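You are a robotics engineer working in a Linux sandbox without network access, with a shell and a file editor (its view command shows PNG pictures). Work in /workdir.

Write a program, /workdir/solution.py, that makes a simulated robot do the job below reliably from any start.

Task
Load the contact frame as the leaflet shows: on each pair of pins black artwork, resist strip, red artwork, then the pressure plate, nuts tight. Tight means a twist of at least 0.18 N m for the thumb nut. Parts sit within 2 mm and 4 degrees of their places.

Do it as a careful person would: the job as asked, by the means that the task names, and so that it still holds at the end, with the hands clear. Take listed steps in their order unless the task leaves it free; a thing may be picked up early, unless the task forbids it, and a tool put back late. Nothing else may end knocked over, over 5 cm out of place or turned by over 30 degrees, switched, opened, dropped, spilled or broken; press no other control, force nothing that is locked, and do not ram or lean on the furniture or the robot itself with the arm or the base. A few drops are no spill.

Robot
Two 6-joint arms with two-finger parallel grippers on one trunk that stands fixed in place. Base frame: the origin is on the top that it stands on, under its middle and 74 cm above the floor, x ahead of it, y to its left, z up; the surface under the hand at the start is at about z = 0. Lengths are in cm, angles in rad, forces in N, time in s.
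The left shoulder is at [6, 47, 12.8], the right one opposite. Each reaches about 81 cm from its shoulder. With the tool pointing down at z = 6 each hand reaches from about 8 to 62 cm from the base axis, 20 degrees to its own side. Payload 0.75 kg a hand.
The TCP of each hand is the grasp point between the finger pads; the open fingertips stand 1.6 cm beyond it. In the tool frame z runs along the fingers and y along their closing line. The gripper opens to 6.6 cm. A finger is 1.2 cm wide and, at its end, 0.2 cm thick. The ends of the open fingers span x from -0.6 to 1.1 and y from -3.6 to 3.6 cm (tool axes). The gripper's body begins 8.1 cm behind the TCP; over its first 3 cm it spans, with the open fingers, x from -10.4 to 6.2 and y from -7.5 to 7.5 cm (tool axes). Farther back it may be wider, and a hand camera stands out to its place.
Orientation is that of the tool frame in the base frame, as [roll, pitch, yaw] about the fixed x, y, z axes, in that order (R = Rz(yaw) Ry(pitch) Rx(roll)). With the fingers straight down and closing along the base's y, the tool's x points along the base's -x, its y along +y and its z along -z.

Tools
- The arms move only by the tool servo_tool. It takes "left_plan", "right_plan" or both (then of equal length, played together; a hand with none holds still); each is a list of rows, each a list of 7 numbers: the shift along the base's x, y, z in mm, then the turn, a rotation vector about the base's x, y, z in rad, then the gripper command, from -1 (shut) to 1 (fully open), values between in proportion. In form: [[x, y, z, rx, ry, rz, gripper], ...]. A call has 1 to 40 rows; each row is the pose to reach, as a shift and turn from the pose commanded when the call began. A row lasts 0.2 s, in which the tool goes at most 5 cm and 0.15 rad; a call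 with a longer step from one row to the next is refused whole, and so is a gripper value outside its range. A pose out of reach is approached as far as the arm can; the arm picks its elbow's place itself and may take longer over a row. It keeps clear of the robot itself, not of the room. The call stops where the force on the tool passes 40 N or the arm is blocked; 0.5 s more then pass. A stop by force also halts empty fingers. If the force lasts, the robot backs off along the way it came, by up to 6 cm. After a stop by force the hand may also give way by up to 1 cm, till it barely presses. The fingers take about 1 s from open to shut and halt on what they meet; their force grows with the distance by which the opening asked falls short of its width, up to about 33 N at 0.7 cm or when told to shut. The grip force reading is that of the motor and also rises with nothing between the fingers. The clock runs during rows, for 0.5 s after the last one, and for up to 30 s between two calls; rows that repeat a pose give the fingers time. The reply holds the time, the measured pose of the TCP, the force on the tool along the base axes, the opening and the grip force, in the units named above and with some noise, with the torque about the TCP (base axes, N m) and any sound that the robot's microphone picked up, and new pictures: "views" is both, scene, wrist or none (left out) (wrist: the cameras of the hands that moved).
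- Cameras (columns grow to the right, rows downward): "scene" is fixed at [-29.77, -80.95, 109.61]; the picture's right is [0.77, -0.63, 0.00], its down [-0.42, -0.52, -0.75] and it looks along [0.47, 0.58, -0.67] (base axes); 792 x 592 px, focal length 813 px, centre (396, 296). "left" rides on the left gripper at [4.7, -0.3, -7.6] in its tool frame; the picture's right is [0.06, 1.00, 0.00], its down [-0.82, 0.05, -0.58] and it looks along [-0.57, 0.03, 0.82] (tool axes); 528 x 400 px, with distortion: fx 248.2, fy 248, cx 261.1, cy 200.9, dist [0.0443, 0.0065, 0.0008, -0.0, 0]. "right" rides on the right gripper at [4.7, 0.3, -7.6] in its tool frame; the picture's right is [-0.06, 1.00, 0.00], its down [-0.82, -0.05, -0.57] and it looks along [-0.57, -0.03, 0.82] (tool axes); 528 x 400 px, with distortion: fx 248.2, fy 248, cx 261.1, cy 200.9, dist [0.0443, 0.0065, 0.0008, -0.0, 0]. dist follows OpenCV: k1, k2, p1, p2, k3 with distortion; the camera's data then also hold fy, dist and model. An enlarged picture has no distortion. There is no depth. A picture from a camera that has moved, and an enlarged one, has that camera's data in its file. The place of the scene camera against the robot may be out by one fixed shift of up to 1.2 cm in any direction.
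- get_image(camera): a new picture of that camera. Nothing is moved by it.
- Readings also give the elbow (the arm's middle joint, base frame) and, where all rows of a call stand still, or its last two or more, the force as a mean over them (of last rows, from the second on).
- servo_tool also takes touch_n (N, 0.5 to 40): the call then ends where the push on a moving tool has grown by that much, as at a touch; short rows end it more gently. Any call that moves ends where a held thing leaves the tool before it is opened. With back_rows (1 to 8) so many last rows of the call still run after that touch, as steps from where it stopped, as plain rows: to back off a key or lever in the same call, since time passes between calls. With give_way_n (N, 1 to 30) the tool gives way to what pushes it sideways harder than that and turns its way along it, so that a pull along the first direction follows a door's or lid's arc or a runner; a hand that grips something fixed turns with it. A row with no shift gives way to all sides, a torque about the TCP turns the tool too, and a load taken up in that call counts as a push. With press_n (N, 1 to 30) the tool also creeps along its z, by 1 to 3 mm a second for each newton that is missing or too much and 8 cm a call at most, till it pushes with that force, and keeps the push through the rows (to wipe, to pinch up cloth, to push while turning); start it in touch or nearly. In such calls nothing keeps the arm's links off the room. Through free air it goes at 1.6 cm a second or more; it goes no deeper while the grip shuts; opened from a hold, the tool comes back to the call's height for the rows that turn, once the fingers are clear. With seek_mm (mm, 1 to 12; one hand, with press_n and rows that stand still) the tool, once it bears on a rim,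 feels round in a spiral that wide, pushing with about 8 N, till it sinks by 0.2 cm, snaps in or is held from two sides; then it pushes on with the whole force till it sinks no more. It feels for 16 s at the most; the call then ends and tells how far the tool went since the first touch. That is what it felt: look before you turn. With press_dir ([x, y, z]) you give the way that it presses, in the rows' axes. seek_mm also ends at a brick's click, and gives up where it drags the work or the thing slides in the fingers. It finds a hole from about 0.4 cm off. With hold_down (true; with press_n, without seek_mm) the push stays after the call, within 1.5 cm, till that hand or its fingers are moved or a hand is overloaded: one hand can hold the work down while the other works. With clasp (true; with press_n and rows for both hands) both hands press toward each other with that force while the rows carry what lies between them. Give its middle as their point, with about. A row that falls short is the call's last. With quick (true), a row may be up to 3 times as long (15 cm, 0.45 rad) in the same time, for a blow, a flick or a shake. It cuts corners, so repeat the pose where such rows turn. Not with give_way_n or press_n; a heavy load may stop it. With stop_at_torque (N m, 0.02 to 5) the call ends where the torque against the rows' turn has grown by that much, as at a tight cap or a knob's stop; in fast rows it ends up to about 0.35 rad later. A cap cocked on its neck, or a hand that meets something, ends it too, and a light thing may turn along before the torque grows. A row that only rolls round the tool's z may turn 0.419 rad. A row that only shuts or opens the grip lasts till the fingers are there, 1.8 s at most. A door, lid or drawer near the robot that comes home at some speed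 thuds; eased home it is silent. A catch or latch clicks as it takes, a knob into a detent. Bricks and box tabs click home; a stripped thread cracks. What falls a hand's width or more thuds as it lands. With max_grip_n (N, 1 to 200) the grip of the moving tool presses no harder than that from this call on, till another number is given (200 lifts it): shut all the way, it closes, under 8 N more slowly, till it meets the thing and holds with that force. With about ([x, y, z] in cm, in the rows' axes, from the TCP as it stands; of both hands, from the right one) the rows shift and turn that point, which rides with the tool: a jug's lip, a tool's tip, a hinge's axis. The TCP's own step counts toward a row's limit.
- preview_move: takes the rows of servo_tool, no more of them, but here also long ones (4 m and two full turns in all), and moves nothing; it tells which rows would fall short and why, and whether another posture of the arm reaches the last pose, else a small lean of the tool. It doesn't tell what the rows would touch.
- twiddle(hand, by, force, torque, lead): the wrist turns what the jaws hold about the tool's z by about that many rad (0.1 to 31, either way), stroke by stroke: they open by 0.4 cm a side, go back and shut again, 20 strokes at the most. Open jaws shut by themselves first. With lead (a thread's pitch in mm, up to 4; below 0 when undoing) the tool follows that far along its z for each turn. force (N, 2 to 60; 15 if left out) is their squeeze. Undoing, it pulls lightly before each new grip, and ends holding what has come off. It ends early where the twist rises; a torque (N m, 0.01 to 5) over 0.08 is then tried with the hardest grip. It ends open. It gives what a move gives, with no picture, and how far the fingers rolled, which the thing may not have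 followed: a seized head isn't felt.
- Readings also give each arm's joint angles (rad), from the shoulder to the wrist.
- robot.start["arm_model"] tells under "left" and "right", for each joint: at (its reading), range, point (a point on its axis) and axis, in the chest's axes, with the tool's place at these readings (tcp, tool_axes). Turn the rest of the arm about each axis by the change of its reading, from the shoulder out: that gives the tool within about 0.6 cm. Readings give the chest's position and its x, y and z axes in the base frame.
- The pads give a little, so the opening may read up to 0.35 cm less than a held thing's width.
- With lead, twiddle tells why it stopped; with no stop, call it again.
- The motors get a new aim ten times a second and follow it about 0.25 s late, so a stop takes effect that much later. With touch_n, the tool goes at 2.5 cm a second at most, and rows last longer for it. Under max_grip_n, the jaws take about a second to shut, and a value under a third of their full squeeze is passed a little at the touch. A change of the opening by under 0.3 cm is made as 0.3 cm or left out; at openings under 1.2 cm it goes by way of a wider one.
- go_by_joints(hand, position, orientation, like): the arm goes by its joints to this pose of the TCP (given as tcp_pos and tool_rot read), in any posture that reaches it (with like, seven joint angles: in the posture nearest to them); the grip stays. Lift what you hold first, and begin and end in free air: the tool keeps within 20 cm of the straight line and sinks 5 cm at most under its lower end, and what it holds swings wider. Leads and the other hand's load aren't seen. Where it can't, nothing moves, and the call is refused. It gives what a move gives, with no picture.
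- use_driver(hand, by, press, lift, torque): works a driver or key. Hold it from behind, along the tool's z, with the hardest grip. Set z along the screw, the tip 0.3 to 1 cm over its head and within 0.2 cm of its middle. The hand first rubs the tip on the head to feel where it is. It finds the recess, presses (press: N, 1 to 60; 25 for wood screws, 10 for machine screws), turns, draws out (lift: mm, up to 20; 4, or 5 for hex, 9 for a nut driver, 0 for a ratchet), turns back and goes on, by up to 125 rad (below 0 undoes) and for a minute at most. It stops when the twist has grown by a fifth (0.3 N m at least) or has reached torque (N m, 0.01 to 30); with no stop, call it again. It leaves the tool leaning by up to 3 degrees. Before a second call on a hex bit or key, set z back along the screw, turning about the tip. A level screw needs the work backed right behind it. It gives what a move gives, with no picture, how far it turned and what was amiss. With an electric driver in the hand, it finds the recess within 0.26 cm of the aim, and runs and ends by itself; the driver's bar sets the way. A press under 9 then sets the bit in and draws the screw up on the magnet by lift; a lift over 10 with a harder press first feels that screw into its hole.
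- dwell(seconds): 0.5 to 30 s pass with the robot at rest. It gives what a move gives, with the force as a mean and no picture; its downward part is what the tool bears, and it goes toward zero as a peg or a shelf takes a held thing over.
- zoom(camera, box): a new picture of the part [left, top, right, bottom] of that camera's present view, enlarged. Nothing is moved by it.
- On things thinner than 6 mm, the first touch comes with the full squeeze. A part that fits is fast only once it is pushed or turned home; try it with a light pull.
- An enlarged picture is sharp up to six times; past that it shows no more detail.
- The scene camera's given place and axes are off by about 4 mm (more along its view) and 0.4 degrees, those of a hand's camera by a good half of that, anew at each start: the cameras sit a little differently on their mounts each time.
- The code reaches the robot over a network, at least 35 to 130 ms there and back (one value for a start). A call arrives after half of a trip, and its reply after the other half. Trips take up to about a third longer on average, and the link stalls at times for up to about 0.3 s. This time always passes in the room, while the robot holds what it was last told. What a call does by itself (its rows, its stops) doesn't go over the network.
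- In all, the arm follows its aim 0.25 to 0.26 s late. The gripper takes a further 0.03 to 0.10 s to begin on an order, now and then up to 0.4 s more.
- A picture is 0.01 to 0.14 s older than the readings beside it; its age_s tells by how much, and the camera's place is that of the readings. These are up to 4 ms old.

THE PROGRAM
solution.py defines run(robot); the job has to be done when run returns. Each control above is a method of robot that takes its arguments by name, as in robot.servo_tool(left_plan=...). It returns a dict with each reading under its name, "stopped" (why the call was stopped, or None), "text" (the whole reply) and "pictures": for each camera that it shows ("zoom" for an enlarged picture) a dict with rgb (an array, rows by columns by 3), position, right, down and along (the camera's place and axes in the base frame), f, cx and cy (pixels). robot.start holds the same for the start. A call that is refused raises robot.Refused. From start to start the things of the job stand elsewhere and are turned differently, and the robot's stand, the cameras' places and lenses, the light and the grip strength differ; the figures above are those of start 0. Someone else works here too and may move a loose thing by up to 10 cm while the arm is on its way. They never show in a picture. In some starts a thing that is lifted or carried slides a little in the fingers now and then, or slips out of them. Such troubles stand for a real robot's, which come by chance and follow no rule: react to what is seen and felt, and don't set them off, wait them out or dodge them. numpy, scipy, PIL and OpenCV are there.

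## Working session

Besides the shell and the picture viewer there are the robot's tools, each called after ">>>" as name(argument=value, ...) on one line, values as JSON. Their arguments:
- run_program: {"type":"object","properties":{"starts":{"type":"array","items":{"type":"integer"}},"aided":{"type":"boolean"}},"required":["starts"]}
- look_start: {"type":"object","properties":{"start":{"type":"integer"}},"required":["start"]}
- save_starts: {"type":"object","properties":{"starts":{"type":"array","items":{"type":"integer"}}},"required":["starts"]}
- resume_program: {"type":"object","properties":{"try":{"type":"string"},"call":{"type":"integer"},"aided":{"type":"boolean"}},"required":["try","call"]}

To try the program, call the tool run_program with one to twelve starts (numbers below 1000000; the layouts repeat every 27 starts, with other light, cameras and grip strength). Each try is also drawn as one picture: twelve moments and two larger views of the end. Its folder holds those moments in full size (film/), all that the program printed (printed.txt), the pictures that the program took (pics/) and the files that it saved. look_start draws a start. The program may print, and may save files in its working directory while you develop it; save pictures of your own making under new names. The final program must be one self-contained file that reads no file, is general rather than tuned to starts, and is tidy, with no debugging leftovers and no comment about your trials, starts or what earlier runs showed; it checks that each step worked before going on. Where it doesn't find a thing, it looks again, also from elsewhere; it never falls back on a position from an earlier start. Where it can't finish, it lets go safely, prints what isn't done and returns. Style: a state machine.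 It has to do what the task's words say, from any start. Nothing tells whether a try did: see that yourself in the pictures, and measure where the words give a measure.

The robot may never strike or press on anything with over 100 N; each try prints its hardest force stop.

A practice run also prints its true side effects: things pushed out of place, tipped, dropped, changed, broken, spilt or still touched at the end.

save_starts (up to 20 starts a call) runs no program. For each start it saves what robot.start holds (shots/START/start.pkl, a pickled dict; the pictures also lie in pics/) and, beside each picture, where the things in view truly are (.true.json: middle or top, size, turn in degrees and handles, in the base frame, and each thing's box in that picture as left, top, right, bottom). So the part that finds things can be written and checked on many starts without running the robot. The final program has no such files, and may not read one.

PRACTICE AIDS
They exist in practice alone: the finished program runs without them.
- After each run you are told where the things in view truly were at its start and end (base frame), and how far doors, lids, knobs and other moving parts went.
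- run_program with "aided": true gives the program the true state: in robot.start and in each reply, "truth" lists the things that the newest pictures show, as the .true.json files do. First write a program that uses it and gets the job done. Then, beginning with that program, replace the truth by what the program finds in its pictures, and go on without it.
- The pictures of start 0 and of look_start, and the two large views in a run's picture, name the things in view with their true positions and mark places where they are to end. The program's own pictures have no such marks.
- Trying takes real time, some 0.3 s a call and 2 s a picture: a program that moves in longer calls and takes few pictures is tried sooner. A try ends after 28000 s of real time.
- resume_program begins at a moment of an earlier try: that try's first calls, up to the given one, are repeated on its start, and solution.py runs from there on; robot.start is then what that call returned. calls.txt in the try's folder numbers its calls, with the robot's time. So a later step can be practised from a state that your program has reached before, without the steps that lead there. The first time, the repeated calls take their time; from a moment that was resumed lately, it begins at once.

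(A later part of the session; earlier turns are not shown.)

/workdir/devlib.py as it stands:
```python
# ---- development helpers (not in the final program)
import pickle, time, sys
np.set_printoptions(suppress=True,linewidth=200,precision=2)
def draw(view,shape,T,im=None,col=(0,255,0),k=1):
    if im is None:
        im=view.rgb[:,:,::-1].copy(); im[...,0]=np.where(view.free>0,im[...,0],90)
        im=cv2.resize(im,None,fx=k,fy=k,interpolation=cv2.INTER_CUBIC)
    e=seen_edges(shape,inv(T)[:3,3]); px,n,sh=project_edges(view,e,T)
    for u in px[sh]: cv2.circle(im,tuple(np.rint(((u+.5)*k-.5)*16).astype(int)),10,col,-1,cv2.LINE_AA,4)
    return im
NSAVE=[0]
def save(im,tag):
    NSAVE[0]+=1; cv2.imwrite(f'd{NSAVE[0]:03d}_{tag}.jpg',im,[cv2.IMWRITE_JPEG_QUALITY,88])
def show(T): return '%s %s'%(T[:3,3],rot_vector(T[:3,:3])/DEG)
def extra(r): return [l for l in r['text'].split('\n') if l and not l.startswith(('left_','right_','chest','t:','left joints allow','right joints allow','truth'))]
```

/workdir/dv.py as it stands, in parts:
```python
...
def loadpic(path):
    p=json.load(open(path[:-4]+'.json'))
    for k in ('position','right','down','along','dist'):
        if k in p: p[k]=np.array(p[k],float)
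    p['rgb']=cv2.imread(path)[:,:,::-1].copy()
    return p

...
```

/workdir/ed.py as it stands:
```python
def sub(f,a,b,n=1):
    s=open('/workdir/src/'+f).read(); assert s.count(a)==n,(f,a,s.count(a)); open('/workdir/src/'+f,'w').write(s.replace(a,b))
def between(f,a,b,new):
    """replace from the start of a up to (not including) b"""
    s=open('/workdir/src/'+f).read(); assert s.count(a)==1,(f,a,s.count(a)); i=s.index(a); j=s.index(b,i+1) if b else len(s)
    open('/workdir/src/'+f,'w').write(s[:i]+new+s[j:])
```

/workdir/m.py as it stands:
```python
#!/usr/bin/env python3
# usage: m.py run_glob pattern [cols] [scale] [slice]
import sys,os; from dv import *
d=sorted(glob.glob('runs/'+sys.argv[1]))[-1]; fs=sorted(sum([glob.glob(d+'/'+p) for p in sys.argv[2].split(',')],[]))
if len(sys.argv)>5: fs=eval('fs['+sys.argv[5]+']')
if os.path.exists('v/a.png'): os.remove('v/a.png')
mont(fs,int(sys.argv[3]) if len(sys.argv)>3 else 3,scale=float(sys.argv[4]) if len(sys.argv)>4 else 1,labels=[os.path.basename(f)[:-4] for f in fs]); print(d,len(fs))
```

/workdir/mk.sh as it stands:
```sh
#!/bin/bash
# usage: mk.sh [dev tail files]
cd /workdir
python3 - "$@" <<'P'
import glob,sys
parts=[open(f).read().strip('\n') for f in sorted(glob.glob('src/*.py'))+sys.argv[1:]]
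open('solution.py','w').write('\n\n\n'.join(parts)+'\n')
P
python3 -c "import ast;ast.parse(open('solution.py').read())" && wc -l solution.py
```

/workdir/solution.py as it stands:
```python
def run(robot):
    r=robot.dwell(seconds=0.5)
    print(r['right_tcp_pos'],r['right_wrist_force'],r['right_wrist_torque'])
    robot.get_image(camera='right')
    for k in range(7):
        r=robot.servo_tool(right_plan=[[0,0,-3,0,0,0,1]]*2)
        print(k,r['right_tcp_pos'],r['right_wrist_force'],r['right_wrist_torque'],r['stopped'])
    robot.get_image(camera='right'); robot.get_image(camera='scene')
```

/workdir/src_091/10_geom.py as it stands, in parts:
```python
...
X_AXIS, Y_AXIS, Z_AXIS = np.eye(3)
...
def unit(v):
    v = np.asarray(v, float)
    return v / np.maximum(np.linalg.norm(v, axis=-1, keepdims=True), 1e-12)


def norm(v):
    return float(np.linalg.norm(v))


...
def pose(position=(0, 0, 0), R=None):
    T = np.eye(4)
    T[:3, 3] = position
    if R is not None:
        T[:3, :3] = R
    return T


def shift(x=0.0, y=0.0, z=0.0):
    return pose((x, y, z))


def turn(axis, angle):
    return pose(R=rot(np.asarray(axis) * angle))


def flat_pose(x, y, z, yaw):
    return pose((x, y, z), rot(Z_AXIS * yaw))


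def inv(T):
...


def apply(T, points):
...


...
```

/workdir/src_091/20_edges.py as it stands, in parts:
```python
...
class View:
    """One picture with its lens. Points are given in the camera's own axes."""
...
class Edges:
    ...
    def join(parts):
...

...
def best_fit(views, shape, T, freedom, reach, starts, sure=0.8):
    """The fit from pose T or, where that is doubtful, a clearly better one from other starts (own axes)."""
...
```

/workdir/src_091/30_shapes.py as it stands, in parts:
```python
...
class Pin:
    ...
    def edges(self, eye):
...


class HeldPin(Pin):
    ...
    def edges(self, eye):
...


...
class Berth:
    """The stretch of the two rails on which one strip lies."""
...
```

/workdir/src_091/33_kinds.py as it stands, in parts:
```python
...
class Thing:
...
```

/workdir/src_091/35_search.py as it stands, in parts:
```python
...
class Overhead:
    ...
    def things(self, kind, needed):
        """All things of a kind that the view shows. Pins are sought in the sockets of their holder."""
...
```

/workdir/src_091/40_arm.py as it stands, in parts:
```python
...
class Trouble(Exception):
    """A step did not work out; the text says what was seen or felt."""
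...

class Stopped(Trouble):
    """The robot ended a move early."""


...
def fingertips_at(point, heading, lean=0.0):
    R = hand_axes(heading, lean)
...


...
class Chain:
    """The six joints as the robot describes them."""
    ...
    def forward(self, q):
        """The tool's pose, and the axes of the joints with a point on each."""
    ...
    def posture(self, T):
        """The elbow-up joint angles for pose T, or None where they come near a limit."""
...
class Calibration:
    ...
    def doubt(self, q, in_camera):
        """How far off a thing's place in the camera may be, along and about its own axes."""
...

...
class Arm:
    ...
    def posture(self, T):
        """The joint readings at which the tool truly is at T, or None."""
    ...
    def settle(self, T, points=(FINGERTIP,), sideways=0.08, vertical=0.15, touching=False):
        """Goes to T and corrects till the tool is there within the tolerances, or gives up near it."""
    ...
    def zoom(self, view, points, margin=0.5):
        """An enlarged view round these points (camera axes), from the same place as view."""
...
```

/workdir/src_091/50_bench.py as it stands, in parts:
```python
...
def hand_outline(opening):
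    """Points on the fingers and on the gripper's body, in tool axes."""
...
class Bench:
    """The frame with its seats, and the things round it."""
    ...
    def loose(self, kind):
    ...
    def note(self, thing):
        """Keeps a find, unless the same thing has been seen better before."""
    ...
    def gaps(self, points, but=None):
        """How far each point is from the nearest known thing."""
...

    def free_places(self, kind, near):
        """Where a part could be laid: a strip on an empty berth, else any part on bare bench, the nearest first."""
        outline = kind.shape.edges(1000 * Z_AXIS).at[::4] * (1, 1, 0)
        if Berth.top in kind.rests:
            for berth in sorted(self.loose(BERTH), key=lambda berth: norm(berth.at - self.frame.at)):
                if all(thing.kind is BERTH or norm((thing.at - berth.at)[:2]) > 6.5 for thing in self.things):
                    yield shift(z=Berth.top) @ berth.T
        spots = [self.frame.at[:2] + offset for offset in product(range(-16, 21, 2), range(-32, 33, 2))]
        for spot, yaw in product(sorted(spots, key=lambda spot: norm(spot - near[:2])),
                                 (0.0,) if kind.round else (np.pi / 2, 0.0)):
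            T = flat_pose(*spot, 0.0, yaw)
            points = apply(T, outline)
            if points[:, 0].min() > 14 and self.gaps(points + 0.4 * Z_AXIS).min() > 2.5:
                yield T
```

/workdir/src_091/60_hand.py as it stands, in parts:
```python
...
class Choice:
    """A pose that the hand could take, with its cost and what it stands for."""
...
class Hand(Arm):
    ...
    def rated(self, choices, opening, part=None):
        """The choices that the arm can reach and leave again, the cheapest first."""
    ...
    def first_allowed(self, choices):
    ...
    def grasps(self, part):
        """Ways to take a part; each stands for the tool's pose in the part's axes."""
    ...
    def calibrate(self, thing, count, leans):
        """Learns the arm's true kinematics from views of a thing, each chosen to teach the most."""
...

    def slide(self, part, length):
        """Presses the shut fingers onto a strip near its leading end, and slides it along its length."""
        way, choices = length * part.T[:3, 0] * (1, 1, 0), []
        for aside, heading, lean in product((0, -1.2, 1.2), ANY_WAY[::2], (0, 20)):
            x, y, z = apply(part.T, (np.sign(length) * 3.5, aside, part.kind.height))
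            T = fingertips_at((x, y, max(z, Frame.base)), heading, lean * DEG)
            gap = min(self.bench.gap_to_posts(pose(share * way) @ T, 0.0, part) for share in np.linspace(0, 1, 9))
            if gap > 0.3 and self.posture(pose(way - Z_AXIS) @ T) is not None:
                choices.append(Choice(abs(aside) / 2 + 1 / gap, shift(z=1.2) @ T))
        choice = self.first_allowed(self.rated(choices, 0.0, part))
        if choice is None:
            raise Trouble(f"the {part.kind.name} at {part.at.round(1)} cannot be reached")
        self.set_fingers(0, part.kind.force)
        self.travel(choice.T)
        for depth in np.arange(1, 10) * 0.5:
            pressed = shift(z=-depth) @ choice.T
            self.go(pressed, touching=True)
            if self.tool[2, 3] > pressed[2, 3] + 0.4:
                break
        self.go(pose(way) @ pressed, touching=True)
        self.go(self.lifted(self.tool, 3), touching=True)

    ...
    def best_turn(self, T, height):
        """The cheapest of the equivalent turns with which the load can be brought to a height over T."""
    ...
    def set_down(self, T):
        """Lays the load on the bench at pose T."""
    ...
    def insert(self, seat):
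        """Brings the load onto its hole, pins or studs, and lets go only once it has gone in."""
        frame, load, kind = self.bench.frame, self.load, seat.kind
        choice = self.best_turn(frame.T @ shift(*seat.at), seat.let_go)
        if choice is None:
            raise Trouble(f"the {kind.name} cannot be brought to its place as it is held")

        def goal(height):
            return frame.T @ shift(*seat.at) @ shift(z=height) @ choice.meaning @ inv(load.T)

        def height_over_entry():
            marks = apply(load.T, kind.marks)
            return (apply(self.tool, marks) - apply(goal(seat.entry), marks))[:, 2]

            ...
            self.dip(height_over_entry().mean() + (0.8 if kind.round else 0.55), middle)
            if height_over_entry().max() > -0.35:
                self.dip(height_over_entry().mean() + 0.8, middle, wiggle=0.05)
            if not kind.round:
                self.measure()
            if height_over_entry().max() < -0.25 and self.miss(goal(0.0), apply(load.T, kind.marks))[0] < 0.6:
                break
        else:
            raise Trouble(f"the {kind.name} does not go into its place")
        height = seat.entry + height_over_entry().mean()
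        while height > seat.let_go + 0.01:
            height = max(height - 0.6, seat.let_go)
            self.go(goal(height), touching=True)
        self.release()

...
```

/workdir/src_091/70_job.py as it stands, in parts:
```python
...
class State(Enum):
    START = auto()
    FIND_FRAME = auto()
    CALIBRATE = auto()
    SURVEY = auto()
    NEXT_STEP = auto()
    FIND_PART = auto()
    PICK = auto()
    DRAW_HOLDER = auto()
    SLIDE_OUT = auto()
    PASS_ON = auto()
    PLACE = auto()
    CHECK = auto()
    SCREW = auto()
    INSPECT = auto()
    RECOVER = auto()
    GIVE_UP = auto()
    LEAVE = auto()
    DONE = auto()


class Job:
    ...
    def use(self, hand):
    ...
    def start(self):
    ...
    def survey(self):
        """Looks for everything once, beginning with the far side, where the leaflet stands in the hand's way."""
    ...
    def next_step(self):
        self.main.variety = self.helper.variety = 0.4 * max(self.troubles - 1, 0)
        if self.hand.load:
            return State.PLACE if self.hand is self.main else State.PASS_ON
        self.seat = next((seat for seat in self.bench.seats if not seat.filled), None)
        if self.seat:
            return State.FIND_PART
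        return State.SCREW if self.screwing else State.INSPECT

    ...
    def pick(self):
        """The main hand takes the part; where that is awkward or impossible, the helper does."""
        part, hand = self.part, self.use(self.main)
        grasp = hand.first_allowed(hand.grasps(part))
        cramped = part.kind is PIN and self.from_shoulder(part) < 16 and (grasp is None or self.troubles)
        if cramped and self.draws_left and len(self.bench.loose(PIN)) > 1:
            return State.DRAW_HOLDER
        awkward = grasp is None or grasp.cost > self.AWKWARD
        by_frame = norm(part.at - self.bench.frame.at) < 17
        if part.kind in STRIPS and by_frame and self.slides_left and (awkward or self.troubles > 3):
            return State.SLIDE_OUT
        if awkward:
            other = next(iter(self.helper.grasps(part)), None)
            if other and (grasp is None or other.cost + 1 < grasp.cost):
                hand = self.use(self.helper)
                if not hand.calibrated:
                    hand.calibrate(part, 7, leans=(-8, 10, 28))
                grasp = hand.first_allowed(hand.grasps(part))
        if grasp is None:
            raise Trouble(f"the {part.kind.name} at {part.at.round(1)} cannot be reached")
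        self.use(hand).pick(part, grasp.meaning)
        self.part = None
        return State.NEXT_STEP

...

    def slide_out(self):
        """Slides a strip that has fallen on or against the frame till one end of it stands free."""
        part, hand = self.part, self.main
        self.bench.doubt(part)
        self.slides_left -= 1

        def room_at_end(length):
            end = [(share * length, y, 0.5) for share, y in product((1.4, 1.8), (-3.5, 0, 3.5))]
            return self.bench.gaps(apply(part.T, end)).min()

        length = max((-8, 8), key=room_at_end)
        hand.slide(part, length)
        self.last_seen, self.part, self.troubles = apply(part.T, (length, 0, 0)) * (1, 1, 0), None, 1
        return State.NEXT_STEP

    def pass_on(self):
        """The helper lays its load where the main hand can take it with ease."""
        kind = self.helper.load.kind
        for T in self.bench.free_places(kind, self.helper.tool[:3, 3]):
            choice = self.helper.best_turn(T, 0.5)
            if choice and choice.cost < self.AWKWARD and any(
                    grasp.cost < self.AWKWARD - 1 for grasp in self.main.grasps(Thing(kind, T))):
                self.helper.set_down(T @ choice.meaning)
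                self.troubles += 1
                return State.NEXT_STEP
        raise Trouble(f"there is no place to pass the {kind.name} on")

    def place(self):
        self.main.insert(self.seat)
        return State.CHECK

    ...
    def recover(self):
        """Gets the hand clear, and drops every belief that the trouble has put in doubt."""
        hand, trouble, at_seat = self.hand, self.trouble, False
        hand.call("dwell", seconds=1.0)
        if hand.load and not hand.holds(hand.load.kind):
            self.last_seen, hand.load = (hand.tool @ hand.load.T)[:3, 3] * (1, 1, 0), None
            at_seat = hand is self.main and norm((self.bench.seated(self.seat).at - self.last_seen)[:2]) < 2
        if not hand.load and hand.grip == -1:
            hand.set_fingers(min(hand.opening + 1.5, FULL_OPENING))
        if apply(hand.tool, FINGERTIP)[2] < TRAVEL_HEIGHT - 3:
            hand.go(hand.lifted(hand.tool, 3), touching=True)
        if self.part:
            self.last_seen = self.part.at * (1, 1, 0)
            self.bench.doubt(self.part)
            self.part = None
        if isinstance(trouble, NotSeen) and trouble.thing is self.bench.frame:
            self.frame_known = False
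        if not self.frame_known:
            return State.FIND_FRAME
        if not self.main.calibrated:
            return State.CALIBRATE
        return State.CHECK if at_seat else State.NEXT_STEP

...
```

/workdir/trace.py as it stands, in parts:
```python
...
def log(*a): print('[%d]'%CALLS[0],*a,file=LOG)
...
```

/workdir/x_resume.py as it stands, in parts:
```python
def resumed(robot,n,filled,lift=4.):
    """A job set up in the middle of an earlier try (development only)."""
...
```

```bash
cd /workdir && ./mk.sh devlib.py >/dev/null && cp solution.py sol_dev.py && cat > /tmp/t.py <<'E'
from sol_dev import *
from dv import loadpic
st=pickle.load(open('shots/211/start.pkl','rb'))
for side,f,T0 in (('right','runs/096_start211/pics/488_right.png',flat_pose(56.3,-4.4,1.4,-74*DEG)),):
    ch=Chain(st,side); q=np.array(st[side+'_joint angles'])[ch.used]
    mount=inv(ch.forward(q)[0])@View(st['pictures'][side]).read_pose
    print(mount)
    v=View(loadpic(f)); cam=v.read_pose
    hold=turn(Z_AXIS,0)@shift(5.2)@shift(z=-0.75+0.9)@turn(X_AXIS,8*DEG)@fingertips_at(np.zeros(3),0.,30*DEG)
    T=inv(hold@mount)
    r=best_fit([v],RED_FILM.shape,T,(2,2,2,.2,.2,.2),0.7,[shift(x,0,z) for x in (-1,0,1) for z in (-1,0,1)])
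    print(r.support,r.shown,np.sqrt(np.diag(r.covariance)))
    tool=inv(r.T)@inv(mount)
    print(show(inv(hold)@tool)); print(apply(shift(z=1.4)@tool,hand_outline(6.6)[0][[0,1,10,11]]),apply(shift(z=1.4)@tool,hand_outline(6.6)[1])[:,2])
    cv2.imwrite('v/a.png',draw(v,RED_FILM.shape,r.T,k=2))
E
PYTHONPATH=. python3 /tmp/t.py
```

```text
Traceback (most recent call last):
  File "/tmp/t.py", line 1, in <module>
    from sol_dev import *
  File "/workdir/sol_dev.py", line 15, in <module>
    import cv2
ModuleNotFoundError: No module named 'cv2'
```

```bash
cd /workdir && cat > solution.py <<'E'
def run(robot):
    r=robot.dwell(seconds=0.5)
    print(r['right_tcp_pos'],r['right_tool_rot'])
    robot.zoom(camera='right',box=[130,100,262,200]); robot.zoom(camera='scene',box=[480,280,678,428])
    r=robot.servo_tool(right_plan=[[0,0,25,0,0,0,1]]*2+[[5,-15,25,0,0,0,1]]*2+[[5,-15,0,0,0,0,1]]*2)
    print(r['right_tcp_pos'],r['right_tool_rot'])
    for k in range(6):
        r=robot.servo_tool(right_plan=[[0,0,-3,0,0,0,1]]*2)
        print(k,r['right_tcp_pos'],r['right_tool_rot'],r['right_wrist_force'],r['right_wrist_torque'],r['stopped'])
    robot.zoom(camera='right',box=[130,100,262,200]); robot.zoom(camera='scene',box=[480,280,678,428])
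E
```

```text
(no output)
```

>>> resume_program(try="093_start211", call=444)

```text
start 211: the program ran to its end; ended at 529 s after 12 calls; force stops 0; side effects: none; picture: runs/097_start211/film.png
truly, at the start (base frame, cm): bottom artwork middle [32.8, 41.6, 1.6], turned 13.0 degrees; resist strip middle [48.4, 45.1, 1.5], turned 13.0 degrees; top artwork middle [40.6, 43.4, 1.6], turned 13.0 degrees; bottom artwork middle [47.9, -6.1, 1.6], turned 16.0 degrees; resist strip middle [40.3, -8.3, 1.5], turned 16.0 degrees; top artwork middle [55.6, -3.9, 1.6], turned 16.0 degrees; pressure plate middle [47.3, 22.0, 1.7], turned -85.0 degrees; thumb nut middle [21.7, -11.6, 0.8], turned 108.0 degrees; thumb nut middle [16.5, 23.8, 0.8], turned 128.0 degrees; leaflet middle [59.9, -51.0, 13.3], turned -90.0 degrees; spacer sleeve middle [42.5, -33.0, 1.6], turned 90.0 degrees; spacer sleeve middle [36.5, -33.0, 1.6], turned 90.0 degrees; spacer sleeve middle [30.5, -33.0, 1.6], turned 90.0 degrees; bellows cup middle [42.5, -27.5, 2.0], turned -90.0 degrees; bellows cup middle [36.5, -27.5, 2.0], turned -90.0 degrees; spacer sleeve middle [24.5, -33.0, 1.6], turned 90.0 degrees
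truly, at the end (base frame, cm): register pin middle [36.6, 24.0, 2.9], turned 87.0 degrees; bottom artwork middle [31.0, 23.9, 2.6], turned -90.0 degrees; resist strip middle [31.0, 23.9, 2.8], turned 90.0 degrees; top artwork middle [40.6, 43.4, 1.6], turned 13.0 degrees; resist strip middle [31.0, 14.0, 2.8], turned -90.0 degrees; top artwork middle [56.0, -4.0, 1.6], turned 16.0 degrees; pressure plate middle [47.3, 22.0, 1.7], turned -85.0 degrees; thumb nut middle [21.7, -11.6, 0.8], turned 108.0 degrees; thumb nut middle [16.5, 23.8, 0.8], turned 128.0 degrees; artwork rest middle [48.3, -6.2, 0.7], turned -74.0 degrees; bellows cup middle [42.5, -27.5, 2.0], turned -90.0 degrees; star nut middle [36.5, -22.0, 1.5], turned -90.0 degrees; artwork rest middle [40.6, 43.4, 0.7], turned -77.0 degrees; spacer sleeve middle [42.5, -33.0, 1.6], turned 90.0 degrees; peg board middle [33.5, -27.5, 1.1], turned -90.0 degrees; thick washer middle [30.5, -22.0, 1.8], turned 90.0 degrees
[57.66, -9.78, 1.69] [2.976, -0.51, 1.918]
[57.87, -11.13, 1.65] [2.99, -0.511, 1.916]
0 [57.9, -11.12, 1.65] [2.985, -0.511, 1.918] [6.9, -1.2, 18.0] [-0.45, 1.28, 0.54] None
1 [57.92, -11.11, 1.66] [2.981, -0.513, 1.918] [-4.0, -6.7, 19.2] [-0.46, 1.3, 0.57] None
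2 [57.94, -11.09, 1.64] [2.978, -0.517, 1.92] [4.5, -4.4, 21.5] [-0.52, 1.43, 0.62] None
3 [57.95, -11.08, 1.65] [2.978, -0.517, 1.921] [1.2, -5.6, 22.4] [-0.51, 1.46, 0.57] None
4 [57.97, -11.06, 1.65] [2.972, -0.518, 1.923] [0.2, -6.4, 25.9] [-0.58, 1.57, 0.69] None
5 [57.97, -11.07, 1.65] [2.969, -0.522, 1.923] [-0.4, -7.3, 26.4] [-0.57, 1.7, 0.75] None
```

```bash
cd /workdir && python3 m.py '097_start211' 'pics/*zoom*.png' 2 0.9 '-4:'
```

```text
runs/097_start211 4
```

View /workdir/v/a.png

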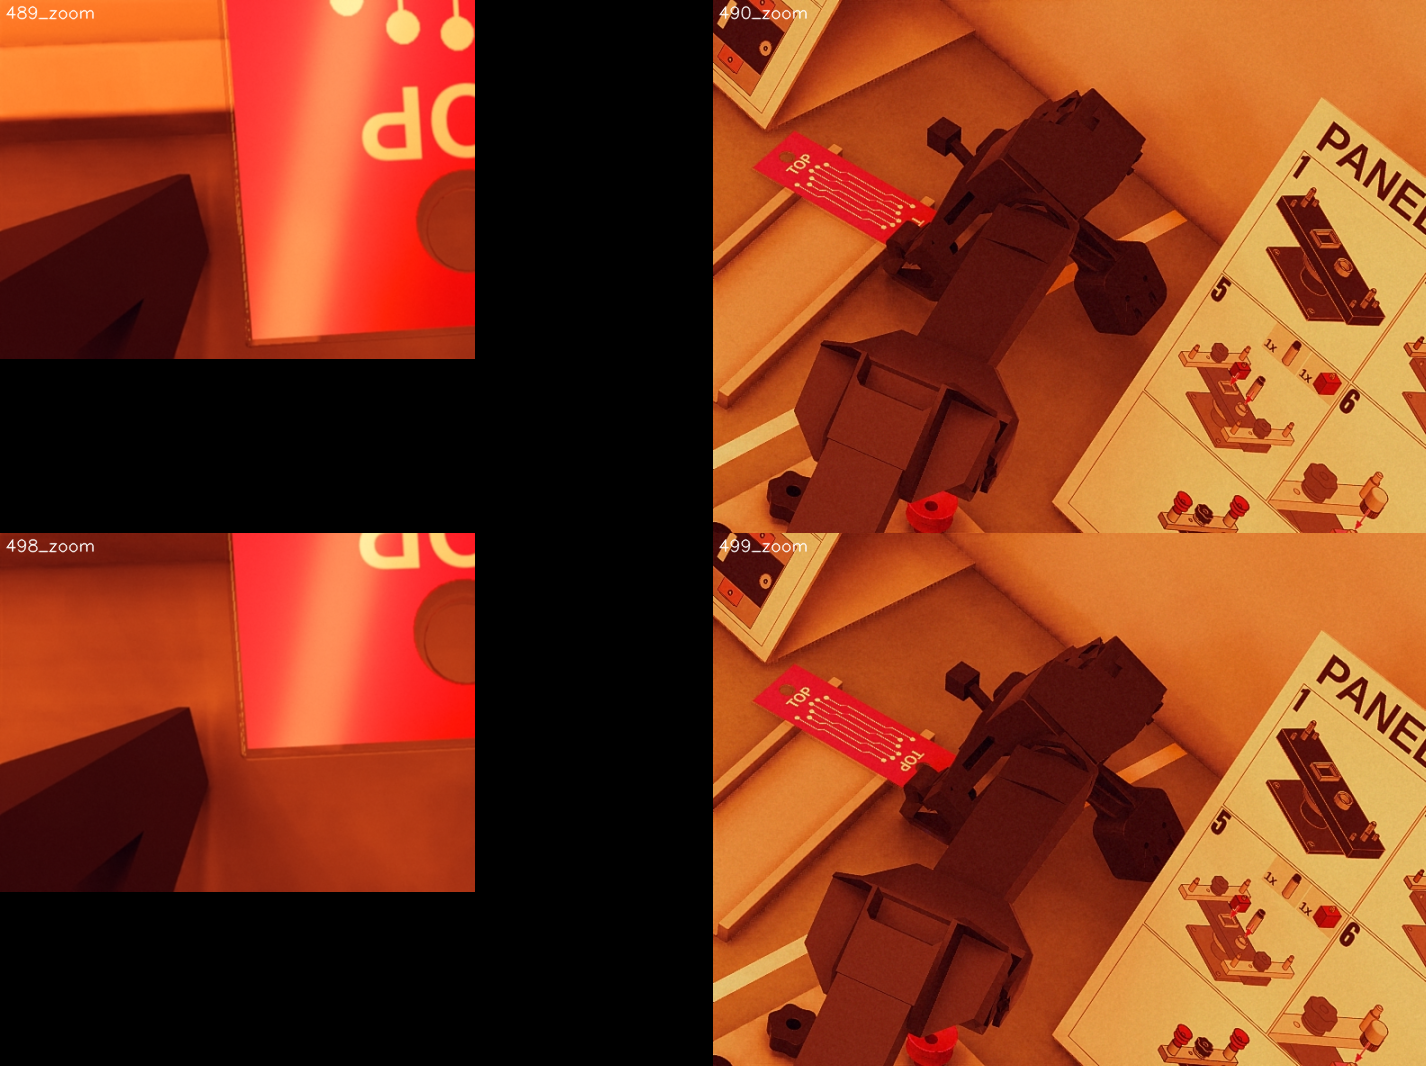

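```bash
cd /workdir && cat ed.py && grep -v preview runs/090_start189/log.txt | grep -A22 "PICK.*red artwork(44" | grep "first_allowed\|PICK\|PASS" | cut -c1-150;  for r in 090_start191 088_start168 089_start171 090_start186 088_start159; do echo $r; grep -v preview runs/$r/log.txt | grep -B8 "PASS_ON" | grep "first_allowed right" | head -1 | cut -c1-150; done
```

```text
def sub(f,a,b,n=1):
    s=open('/workdir/src/'+f).read(); assert s.count(a)==n,(f,a,s.count(a)); open('/workdir/src/'+f,'w').write(s.replace(a,b))
def between(f,a,b,new):
    """replace from the start of a up to (not including) b"""
    s=open('/workdir/src/'+f).read(); assert s.count(a)==1,(f,a,s.count(a)); i=s.index(a); j=s.index(b,i+1) if b else len(s)
    open('/workdir/src/'+f,'w').write(s[:i]+new+s[j:])
[380] PICK t=411 left ('red artwork', (0, -5.0, 2.9)) red artwork(44.6,-10.2,1.40|69)
[381]    first_allowed left n1 k0 cost7.3 tips[46.5 -5.3  0.7] head64 lean30
[384]    first_allowed right n48 k0 cost1.3 tips[ 45.  -14.8  22.7] head-90 lean28
[388]    first_allowed right n47 k0 cost1.2 tips[42.5 -9.1  8.9] head150 lean28
[393]    first_allowed right n46 k0 cost1.3 tips[ 42.3 -10.3   8.9] head-180 lean28
[397]    first_allowed right n45 k0 cost2.6 tips[44.  -8.9  9.2] head-60 lean-8
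[401]    first_allowed right n44 k0 cost1.8 tips[ 45.2 -11.4   9.2] head120 lean-8
[405]    first_allowed right n43 k0 cost1.2 tips[ 45.9 -12.1   8.9] head-60 lean28
[409]    first_allowed right n42 k0 cost1.7 tips[ 43.2 -10.    9.2] head0 lean-8
[413]    first_allowed right n41 k0 cost2.5 tips[ 45.7 -11.    9.2] head150 lean-8
[417]    first_allowed right n18 k0 cost0.8 tips[45.3 -8.3  1. ] head-111 lean20
090_start191
[434]    first_allowed right n18 k0 cost0.7 tips[47.2 -8.   1. ] head-110 lean20
088_start168
[443]    first_allowed right n17 k0 cost1.1 tips[51.5 -5.9  1. ] head-100 lean20
089_start171
[395]    first_allowed right n18 k0 cost0.6 tips[54.2 -7.3  1. ] head-100 lean20
090_start186
[421]    first_allowed right n17 k0 cost0.9 tips[48.5 -2.4  1. ] head-90 lean20
088_start159
[409]    first_allowed right n17 k0 cost0.8 tips[49.8 -1.4  1. ] head-90 lean20
```

```bash
cd /workdir && cat > /tmp/e.py <<'E'
from ed import *
sub('40_arm.py','''class Stopped(Trouble):''','''class BadHold(Trouble):
    """The load cannot be put in its place as it lies in the fingers."""


class Stopped(Trouble):''')
sub('60_hand.py','''raise Trouble(f"the {kind.name} cannot be brought to its place as it is held")''','''raise BadHold(f"the {kind.name} cannot be brought to its place as it is held")''')
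sub('60_hand.py','''raise Trouble(f"the {kind.name} does not go into its place")''','''raise BadHold(f"the {kind.name} does not go into its place")''')
between('60_hand.py','''    def slide(self, part, length):''','''            T = fingertips_at((x, y, max(z''','''    def slide(self, part, way):
        """Presses the shut fingers onto a strip ahead of its middle, and slides it this way (its own axes)."""
        ahead, across = unit(way) * (3.5, 1.2, 0) + part.kind.height * Z_AXIS, np.cross(Z_AXIS, unit(way))
        way, choices = part.T[:3, :3] @ way * (1, 1, 0), []
        for aside, heading, lean in product((0, -1.2, 1.2), ANY_WAY[::2], (0, 20, 30)):
            x, y, z = apply(part.T, ahead + aside * across)
''')
sub('60_hand.py','''choices.append(Choice(abs(aside) / 2 + 1 / gap, shift(z=1.2) @ T))''','''choices.append(Choice(abs(aside) / 2 + lean / 60 + 1 / gap, shift(z=1.2) @ T))''')
between('50_bench.py','''    def free_places(self, kind, near):''','''        spots = [''','''    def empty_berths(self):
        """The berths that no strip lies on, the nearest to the frame first."""
        return [berth for berth in sorted(self.loose(BERTH), key=lambda berth: norm(berth.at - self.frame.at))
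                if all(thing.kind is BERTH or norm((thing.at - berth.at)[:2]) > 6.5 for thing in self.things)]

    def way_along_rails(self, part):
        """The way (its own axes) from a strip toward an empty berth beside it, or None."""
        ways = [apply(inv(part.T), berth.at + Berth.top * Z_AXIS) for berth in self.empty_berths()]
        return next((4.5 * np.sign(y) * Y_AXIS for x, y, z in ways if max(abs(x), abs(z)) < 1 and abs(y) < 10), None)

    def free_places(self, kind, near):
        """Where a part could be laid: a strip on an empty berth, else any part on bare bench, the nearest first."""
        outline = kind.shape.edges(1000 * Z_AXIS).at[::4] * (1, 1, 0)
        if Berth.top in kind.rests:
            yield from (shift(z=Berth.top) @ berth.T for berth in self.empty_berths())
''')
between('70_job.py','''        by_frame = norm(part.at - self.bench.frame.at) < 17''','''        if grasp is None:
            raise Trouble(f"the {part.kind.name} at''','''        other = next(iter(self.helper.grasps(part)), None) if awkward else None
        if part.kind in STRIPS and self.slides_left and (awkward or self.troubles > 3):
            may_slide = norm(part.at - self.bench.frame.at) < 17 or self.bench.way_along_rails(part) is not None
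            if may_slide and (other is None or other.cost > self.AWKWARD or self.troubles):
                return State.SLIDE_OUT
        if other and (grasp is None or other.cost + 1 < grasp.cost):
            hand = self.use(self.helper)
            if not hand.calibrated:
                hand.calibrate(part, 7, leans=(-8, 10, 28))
            grasp = hand.first_allowed(hand.grasps(part))
''')
between('70_job.py','''    def slide_out(self):''','''    def place(self):''','''    def slide_out(self):
        """Slides a strip out of a tight spot: along its rails if it lies on any, else till one end stands free."""
        part, way = self.part, self.bench.way_along_rails(self.part)
        self.bench.doubt(part)
        self.slides_left -= 1

        def room_at_end(way):
            end = [share * way + (0, y, 0.5) for share, y in product((1.4, 1.8), (-3.5, 0, 3.5))]
            return self.bench.gaps(apply(part.T, end)).min()

        way = max((-8 * X_AXIS, 8 * X_AXIS), key=room_at_end) if way is None else way
        self.main.slide(part, way)
        self.last_seen, self.part, self.troubles = apply(part.T, way) * (1, 1, 0), None, 1
        return State.NEXT_STEP

    def lay_down(self):
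        """The hand at work lays its load where the main hand can take it with ease."""
        hand, kind = self.hand, self.hand.load.kind
        for T in self.bench.free_places(kind, hand.tool[:3, 3]):
            choice = hand.best_turn(T, 0.5)
            if choice and choice.cost < self.AWKWARD and any(
                    grasp.cost < self.AWKWARD - 1 for grasp in self.main.grasps(Thing(kind, T))):
                hand.set_down(T @ choice.meaning)
                self.troubles += 1
                return State.NEXT_STEP
        raise Trouble(f"there is no place to lay the {kind.name} down")

''')
sub('70_job.py','    PASS_ON = auto()','    LAY_DOWN = auto()')
sub('70_job.py','else State.PASS_ON','else State.LAY_DOWN')
sub('70_job.py','''        return State.CHECK if at_seat else State.NEXT_STEP''','''        if isinstance(trouble, BadHold) and hand.load and hand.load.kind is not PIN:
            return State.LAY_DOWN
        return State.CHECK if at_seat else State.NEXT_STEP''')
E
PYTHONPATH=.:$PYTHONPATH python3 /tmp/e.py && grep -n "def unit" -A3 src/10_geom.py && sed -n '/def pick/,/def draw_holder/p' src/70_job.py
```

```text
27:def unit(v):
28-    v = np.asarray(v, float)
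29-    return v / np.maximum(np.linalg.norm(v, axis=-1, keepdims=True), 1e-12)
30-
    def pick(self):
        """The main hand takes the part; where that is awkward or impossible, the helper does."""
        part, hand = self.part, self.use(self.main)
        grasp = hand.first_allowed(hand.grasps(part))
        cramped = part.kind is PIN and self.from_shoulder(part) < 16 and (grasp is None or self.troubles)
        if cramped and self.draws_left and len(self.bench.loose(PIN)) > 1:
            return State.DRAW_HOLDER
        awkward = grasp is None or grasp.cost > self.AWKWARD
        other = next(iter(self.helper.grasps(part)), None) if awkward else None
        if part.kind in STRIPS and self.slides_left and (awkward or self.troubles > 3):
            may_slide = norm(part.at - self.bench.frame.at) < 17 or self.bench.way_along_rails(part) is not None
            if may_slide and (other is None or other.cost > self.AWKWARD or self.troubles):
                return State.SLIDE_OUT
        if other and (grasp is None or other.cost + 1 < grasp.cost):
            hand = self.use(self.helper)
            if not hand.calibrated:
                hand.calibrate(part, 7, leans=(-8, 10, 28))
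            grasp = hand.first_allowed(hand.grasps(part))
        if grasp is None:
            raise Trouble(f"the {part.kind.name} at {part.at.round(1)} cannot be reached")
        self.use(hand).pick(part, grasp.meaning)
        self.part = None
        return State.NEXT_STEP

    def draw_holder(self):
```

```bash
cd /workdir && grep -l SLIDE_OUT runs/08[3-9]_*/log.txt runs/09[0-3]_*/log.txt | while read f; do echo $f $(grep -v preview $f | grep -B1 -m1 SLIDE_OUT | cut -c1-130 | tr '\n' '|'); done; cat > /tmp/e.py <<'E'
from ed import *
between('70_job.py','''        if part.kind in STRIPS and self.slides_left and (awkward''','''        if other and (grasp is None''','''        if part.kind in STRIPS and self.slides_left:
            if norm(part.at - self.bench.frame.at) < 17:
                stuck = grasp is None or self.troubles > (0 if awkward else 3)
            else:
                on_rails = self.bench.way_along_rails(part) is not None
                stuck = on_rails and awkward and (other is None or other.cost > self.AWKWARD)
            if stuck:
                return State.SLIDE_OUT
''')
E
PYTHONPATH=.:$PYTHONPATH python3 /tmp/e.py
cat > x_far.py <<'E'
def run(robot):
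    job=resumed(robot,START,8)
    for T in BERTHS: pass
    job.survey()
    red=min(job.bench.loose(RED_FILM),key=lambda t:t.at[1])
    for k in (1,2):
        y=-7.9*k*np.sign(red.T[0,1]); job.bench.note(Thing(BERTH,shift(z=-1.4)@red.T@shift(0,y)))
    job.bench.seats=job.bench.seats[:9]; job.screwing=[]
    Job.start=lambda s:State.NEXT_STEP; Job.inspect=lambda s:State.LEAVE; Job.report=lambda s:print([x.filled for x in s.bench.seats])
    job.run()
BERTHS=[]
START=211
E
./mk.sh devlib.py trace.py x_resume.py x_far.py
```

```text
runs/083_start136/log.txt [324] first_allowed left n9 k0 cost4.2 tips[25.1 30.8 0.7] head25 lean20|[324] SLIDE_OUT t=392 left ('black artwork', (0, 5.0, 2.4)) black artwork(26.9,31.7,1.40|28)|
runs/087_start159/log.txt [380] PICK t=520 left ('black artwork', (0, -5.0, 2.4)) black artwork(31.9,17.8,2.18|5)|[380] SLIDE_OUT t=520 left ('black artwork', (0, -5.0, 2.4)) black artwork(31.9,17.8,2.18|5)|
2232 solution.py
```

>>> resume_program(try="093_start211", call=390, aided=true)

```text
start 211: the program ran to its end; ended at 609 s after 125 calls; force stops 0; side effects: none; picture: runs/098_start211/film.png
truly, at the start (base frame, cm): bottom artwork middle [32.8, 41.6, 1.6], turned 13.0 degrees; resist strip middle [48.4, 45.1, 1.5], turned 13.0 degrees; top artwork middle [40.6, 43.4, 1.6], turned 13.0 degrees; bottom artwork middle [47.9, -6.1, 1.6], turned 16.0 degrees; resist strip middle [40.3, -8.3, 1.5], turned 16.0 degrees; top artwork middle [55.6, -3.9, 1.6], turned 16.0 degrees; pressure plate middle [47.3, 22.0, 1.7], turned -85.0 degrees; thumb nut middle [21.7, -11.6, 0.8], turned 108.0 degrees; thumb nut middle [16.5, 23.8, 0.8], turned 128.0 degrees; leaflet middle [59.9, -51.0, 13.3], turned -90.0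 degrees; spacer sleeve middle [42.5, -33.0, 1.6], turned 90.0 degrees; spacer sleeve middle [36.5, -33.0, 1.6], turned 90.0 degrees; spacer sleeve middle [30.5, -33.0, 1.6], turned 90.0 degrees; bellows cup middle [42.5, -27.5, 2.0], turned -90.0 degrees; bellows cup middle [36.5, -27.5, 2.0], turned -90.0 degrees; spacer sleeve middle [24.5, -33.0, 1.6], turned 90.0 degrees
truly, at the end (base frame, cm): register pin middle [25.4, 14.0, 2.9], turned 42.0 degrees; register pin middle [36.6, 14.0, 2.9], turned 78.0 degrees; register pin middle [25.4, 24.0, 2.9], turned 79.0 degrees; bottom artwork middle [31.0, 23.9, 2.6], turned -90.0 degrees; resist strip middle [31.0, 23.9, 2.8], turned 90.0 degrees; top artwork middle [31.0, 14.0, 3.1], turned 90.0 degrees; resist strip middle [31.0, 14.0, 2.8], turned -90.0 degrees; top artwork middle [56.0, -4.0, 1.6], turned 16.0 degrees; pressure plate middle [47.3, 22.0, 1.7], turned -85.0 degrees; thumb nut middle [21.7, -11.6, 0.8], turned 108.0 degrees; thumb nut middle [16.5, 23.8, 0.8], turned 128.0 degrees; artwork rest middle [40.6, 43.4, 0.7], turned -77.0 degrees; spacer sleeve middle [30.5, -33.0, 1.6], turned 90.0 degrees; spacer sleeve middle [36.5, -33.0, 1.6], turned 90.0 degrees; spacer sleeve middle [24.5, -33.0, 1.6], turned 90.0 degrees; spacer sleeve middle [42.5, -33.0, 1.6], turned 90.0 degrees
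SLIDE_OUT: the red artwork at [55.6 -4.7  1.4] cannot be reached
[True, True, True, True, True, True, True, True, True]
```

```bash
cd /workdir && grep -A8 -m1 "PICK" runs/098_start211/log.txt | cut -c1-300; ./mk.sh devlib.py >/dev/null && cp solution.py sol_dev.py && cat > /tmp/t.py <<'E'
from sol_dev import *
st=pickle.load(open('shots/211/start.pkl','rb'))
class R: start=st
b=Bench(); b.frame.T=flat_pose(31,19,0,0); b.things=[Thing(LEAFLET,flat_pose(55,25,0,0))]
part=Thing(RED_FILM,flat_pose(56,-4,1.4,-74*DEG)); b.things.append(part)
for side in ('left','right'):
    h=Hand(R,side,b); print(side,h.chain.range.T,h.chain.low,h.chain.high)
    for lean in (0,10,20,30,40,-20,-35,-50):
        row=[]
        for hd in ANY_WAY:
            T=fingertips_at(apply(part.T,(0,-1.2,.3+1.2)),hd,lean*DEG)
            r=h.rated([Choice(0,T)],0.,part)
            row.append('%4.1f'%r[0].cost if r else '   -' if h.posture(T) is None else '   x')
        print('%3d'%lean,''.join(row))
E
PYTHONPATH=.:$PYTHONPATH python3 /tmp/t.py
```

```text
[84] PICK t=561 left ('red artwork', (0, -5.0, 2.9)) red artwork(55.6,-4.7,1.40|-75)
[85]    first_allowed left n2 k0 cost6.4 tips[54.2  0.3  0.7] head100 lean30
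[85] SLIDE_OUT t=561 left ('red artwork', (0, -5.0, 2.9)) red artwork(55.6,-4.7,1.40|-75)
[85] RECOVER t=561 left ('red artwork', (0, -5.0, 2.9)) red artwork(55.6,-4.7,1.40|-75)
[85] TROUBLE the red artwork at [55.6 -4.7  1.4] cannot be reached
[86] FIND_PART t=566 left ('red artwork', (0, -5.0, 2.9)) 
[87]    first_allowed left n2 k0 cost2.7 tips[48.2  7.1 17.2] head-60 lean-25
[90] PICK t=573 left ('red artwork', (0, -5.0, 2.9)) red artwork(40.5,42.7,1.40|-77)
[91]    first_allowed left n36 k0 cost0.2 tips[40.1 44.7  1. ] head-77 lean20
left [[-3.05 -1.82  0.03 -3.05 -1.83 -3.05]
 [ 3.05  1.22  3.11  3.05  2.2   3.05]] [-3.02 -1.79  0.38 -1.65  0.17 -3.02] [3.02 1.19 3.08 1.65 2.17 3.02]
  0    -   -   -   -   -   -   -   -   -   -   -   -   -   -   -   -   -   -   -   -   -   -   -   -
 10    -   -   -   -   -   -   -   -   -   -   -   -   -   -   -   -   -   -   -   -   -   -   -   -
 20    -   -   -   -   -   -   -   -   -   -   -   -   -   -   -   -   -   -   -   -   -   -   -   -
 30    -   -   -   -   -   -   -   -   -   -   -   -   -   -   -   -   -   -   -   -   -   -   -   -
 40    -   -   -   -   -   -   -   x 1.2   - 1.0   x   -   -   -   -   -   -   -   -   -   -   -   -
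-20    -   -   -   -   -   -   -   -   -   -   -   -   -   -   -   -   -   -   -   -   -   -   -   -
-35    -   -   -   -   -   -   -   -   -   -   -   -   -   -   -   -   -   -   -   -   x   x   x   -
-50    -   -   -   -   -   -   -   -   -   -   -   -   -   -   -   -   -   -   -   x 0.7 0.5 0.2 0.8
right [[-3.05 -1.82  0.03 -3.05 -1.83 -3.05]
 [ 3.05  1.22  3.11  3.05  2.2   3.05]] [-3.02 -1.79  0.38 -1.65  0.17 -3.02] [3.02 1.19 3.08 1.65 2.17 3.02]
  0    -   -   -   -   -   -   -   -   -   -   -   -   -   -   -   -   -   -   -   -   -   -   -   -
 10    -   -   -   -   -   -   -   -   -   -   -   -   -   -   -   -   -   -   -   -   -   -   -   -
 20    -   -   -   -   -   -   -   -   -   -   -   -   x 2.9   x   - 2.0   x   -   -   -   -   -   -
 30    -   -   -   -   -   -   -   -   -   -   -   x 0.9 0.5 1.3   - 0.5 0.5 2.4   -   -   -   -   -
 40    -   -   -   -   -   -   -   -   -   -   - 1.8 0.4 0.4 0.5   x 0.5 0.4 0.5   -   -   -   -   -
-20    -   x 2.1 1.8   x   x   -   -   -   -   -   -   -   -   -   -   -   -   -   -   -   -   -   -
-35  0.3 0.2 0.1 0.0 0.1 0.2 1.1   -   -   -   -   -   -   -   -   -   -   -   -   -   -   -   -   x
-50  0.3 0.3 1.8   - 0.3 0.3 0.3   x   -   -   -   -   -   -   -   -   -   -   -   -   -   -   - 0.7
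```

```bash
cd /workdir && cat > /tmp/e.py <<'E'
from ed import *
sub('60_hand.py','ANY_WAY[::2], (0, 20, 30)):','ANY_WAY[::2], (0, 20, -40, -50)):')
sub('60_hand.py','abs(aside) / 2 + lean / 60 + 1 / gap','abs(aside) / 2 + (lean / 40) ** 2 + 1 / gap')
E
PYTHONPATH=.:$PYTHONPATH python3 /tmp/e.py; sed -i 's/^    job.bench.seats=job.bench.seats\[:9\]; job.screwing=\[\]/    del job.bench.seats[9:]; job.screwing=[]/' x_far.py; ./mk.sh devlib.py trace.py x_resume.py x_far.py
```

```text
2232 solution.py
```

>>> resume_program(try="093_start211", call=390, aided=true)

```text
start 211: the program ran to its end; ended at 611 s after 132 calls; force stops 0; side effects: none; picture: runs/099_start211/film.png
truly, at the start (base frame, cm): bottom artwork middle [32.8, 41.6, 1.6], turned 13.0 degrees; resist strip middle [48.4, 45.1, 1.5], turned 13.0 degrees; top artwork middle [40.6, 43.4, 1.6], turned 13.0 degrees; bottom artwork middle [47.9, -6.1, 1.6], turned 16.0 degrees; resist strip middle [40.3, -8.3, 1.5], turned 16.0 degrees; top artwork middle [55.6, -3.9, 1.6], turned 16.0 degrees; pressure plate middle [47.3, 22.0, 1.7], turned -85.0 degrees; thumb nut middle [21.7, -11.6, 0.8], turned 108.0 degrees; thumb nut middle [16.5, 23.8, 0.8], turned 128.0 degrees; leaflet middle [59.9, -51.0, 13.3], turned -90.0 degrees; spacer sleeve middle [42.5, -33.0, 1.6], turned 90.0 degrees; spacer sleeve middle [36.5, -33.0, 1.6], turned 90.0 degrees; spacer sleeve middle [30.5, -33.0, 1.6], turned 90.0 degrees; bellows cup middle [42.5, -27.5, 2.0], turned -90.0 degrees; bellows cup middle [36.5, -27.5, 2.0], turned -90.0 degrees; spacer sleeve middle [24.5, -33.0, 1.6], turned 90.0 degrees
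truly, at the end (base frame, cm): register pin middle [25.4, 14.0, 2.9], turned 42.0 degrees; register pin middle [36.6, 14.0, 2.9], turned 79.0 degrees; register pin middle [25.4, 24.0, 2.9], turned 79.0 degrees; bottom artwork middle [31.0, 23.9, 2.6], turned -90.0 degrees; resist strip middle [31.0, 23.9, 2.8], turned 90.0 degrees; top artwork middle [31.0, 13.9, 3.1], turned 90.0 degrees; resist strip middle [31.0, 14.0, 2.8], turned -90.0 degrees; top artwork middle [56.0, -4.0, 1.6], turned 16.0 degrees; pressure plate middle [47.3, 22.0, 1.7], turned -85.0 degrees; thumb nut middle [21.7, -11.6, 0.8], turned 108.0 degrees; thumb nut middle [16.5, 23.8, 0.8], turned 128.0 degrees; artwork rest middle [40.6, 43.4, 0.7], turned -77.0 degrees; spacer sleeve middle [30.5, -33.0, 1.6], turned 90.0 degrees; spacer sleeve middle [36.5, -33.0, 1.6], turned 90.0 degrees; spacer sleeve middle [24.5, -33.0, 1.6], turned 90.0 degrees; spacer sleeve middle [42.5, -33.0, 1.6], turned 90.0 degrees
[True, True, True, True, True, True, True, True, True]
```

```bash
cd /workdir && grep -v preview runs/099_start211/log.txt | grep -A28 -m1 "PICK" | cut -c1-200
```

```text
[84] PICK t=554 left ('red artwork', (0, -5.0, 2.9)) red artwork(55.6,-4.7,1.40|-75)
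[85]    first_allowed left n2 k0 cost6.6 tips[54.3  0.3  0.7] head100 lean30
[85] SLIDE_OUT t=554 left ('red artwork', (0, -5.0, 2.9)) red artwork(55.6,-4.7,1.40|-75)
[86]    first_allowed left n12 k0 cost1.9 tips[54.4 -5.   2.9] head-30 lean-50
[87]    set_fingers (0, 15.0) -> 4.62 tips[17.36 -1.05 21.4 ]
[93] FIND_PART t=569 left ('red artwork', (0, -5.0, 2.9)) 
[94]    first_allowed left n2 k0 cost2.7 tips[43.8  6.  17.2] head-60 lean-25
[98] PICK t=575 left ('red artwork', (0, -5.0, 2.9)) red artwork(40.4,42.7,1.40|-78)
[99]    first_allowed left n36 k0 cost0.2 tips[40.  44.7  1. ] head-78 lean20
[102]    fit d011 Strip s0.88 v1.00 d18 [-0.03  0.   -0.15] [-0.08 -0.94  0.22]
[105]    fit d012 Strip s0.81 v1.00 d11 [ 0.05  0.01 -0.07] [ 0.14 -0.55  0.07]
[105]    settle miss 0.07 0.35
[106]    settle miss 0.10 0.01
[107]    set_fingers (0, 15.0) -> 4.96 tips[39.98 44.9   0.95]
[112]    fit d013 Strip s0.82 v0.91 d10 [ 0.09 -0.03 -0.  ] [ 0.17 -0.46 -0.72]
[112] PLACE t=589 left ('red artwork', (0, -5.0, 2.9)) 
[113]    first_allowed left n2 k0 cost0.9 tips[28.6 13.3  3.2] head0 lean20
[117]    fit d014 Strip s0.71 v0.91 d10 [ 0.02 -0.01 -0.  ] [-0.34  0.02 -0.03]
[117]    fit d015 Frame s0.91 v0.24 d21 [-0.02 -0.03 -0.02] [ 0.02 -0.05 -0.04]
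[120]    fit d016 Strip s0.70 v0.91 d10 [-0.01  0.    0.02] [ 0.21 -0.1   0.11]
[120]    fit d017 Frame s0.93 v0.17 d16 [0.02 0.03 0.  ] [-0.01 -0.05  0.04]
[122]    settle miss 0.03 0.01
[123]    dip 0.74 mark[[-5.65, -4.89, 4.13], [5.55, -4.9, 4.0]]
[125]    fit d018 Strip s0.70 v0.91 d10 [ 0.03  0.   -0.02] [ 0.14  0.14 -0.02]
[127]    set_fingers (6.2, None) -> 6.22 tips[28.67 13.16  3.34]
[128] CHECK t=606 left ('red artwork', (0, -5.0, 2.9)) 
[130]    fit d019 Strip s0.76 v1.00 d14 [-0.   -0.03 -0.02] [-0.06 -0.63  0.2 ]
[130] LEAVE t=607 left  
```

```bash
cd /workdir && cat > /tmp/e.py <<'E'
from ed import *
between('60_hand.py','''        for depth in np.arange(1, 10) * 0.5:''','''        self.go(pose(way) @ pressed''','''        self.settle(choice.T, sideways=0.3, vertical=0.2)
        for depth in np.arange(2, 10) * 0.5:
            pressed, before = shift(z=-depth) @ choice.T, self.tool[2, 3]
            self.go(pressed, touching=True)
            if self.tool[2, 3] > before - 0.15:
                break
''')
E
PYTHONPATH=.:$PYTHONPATH python3 /tmp/e.py; cat >> trace.py <<'E'
_slide=Hand.slide
def slide_(s,part,way):
    g=Arm.go
    def go2(h,T,touching=False):
        g(h,T,touching); log('      slide go',apply(T,FINGERTIP),apply(h.tool,FINGERTIP),'open',h.opening)
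    Arm.go=go2
    try: return _slide(s,part,way)
    finally: Arm.go=g
Hand.slide=slide_
E
sed -i 's/^    job.run()/    job.bench.forget(max(job.bench.loose(RED_FILM),key=lambda t:t.at[1])); Job.from_seat=lambda s,t:t.at[1]; job.bench.needed=lambda k,f=job.bench.needed:f(k)+(k is RED_FILM); job.run()/' x_far.py;  ./mk.sh devlib.py trace.py x_resume.py x_far.py
```

```text
2242 solution.py
```

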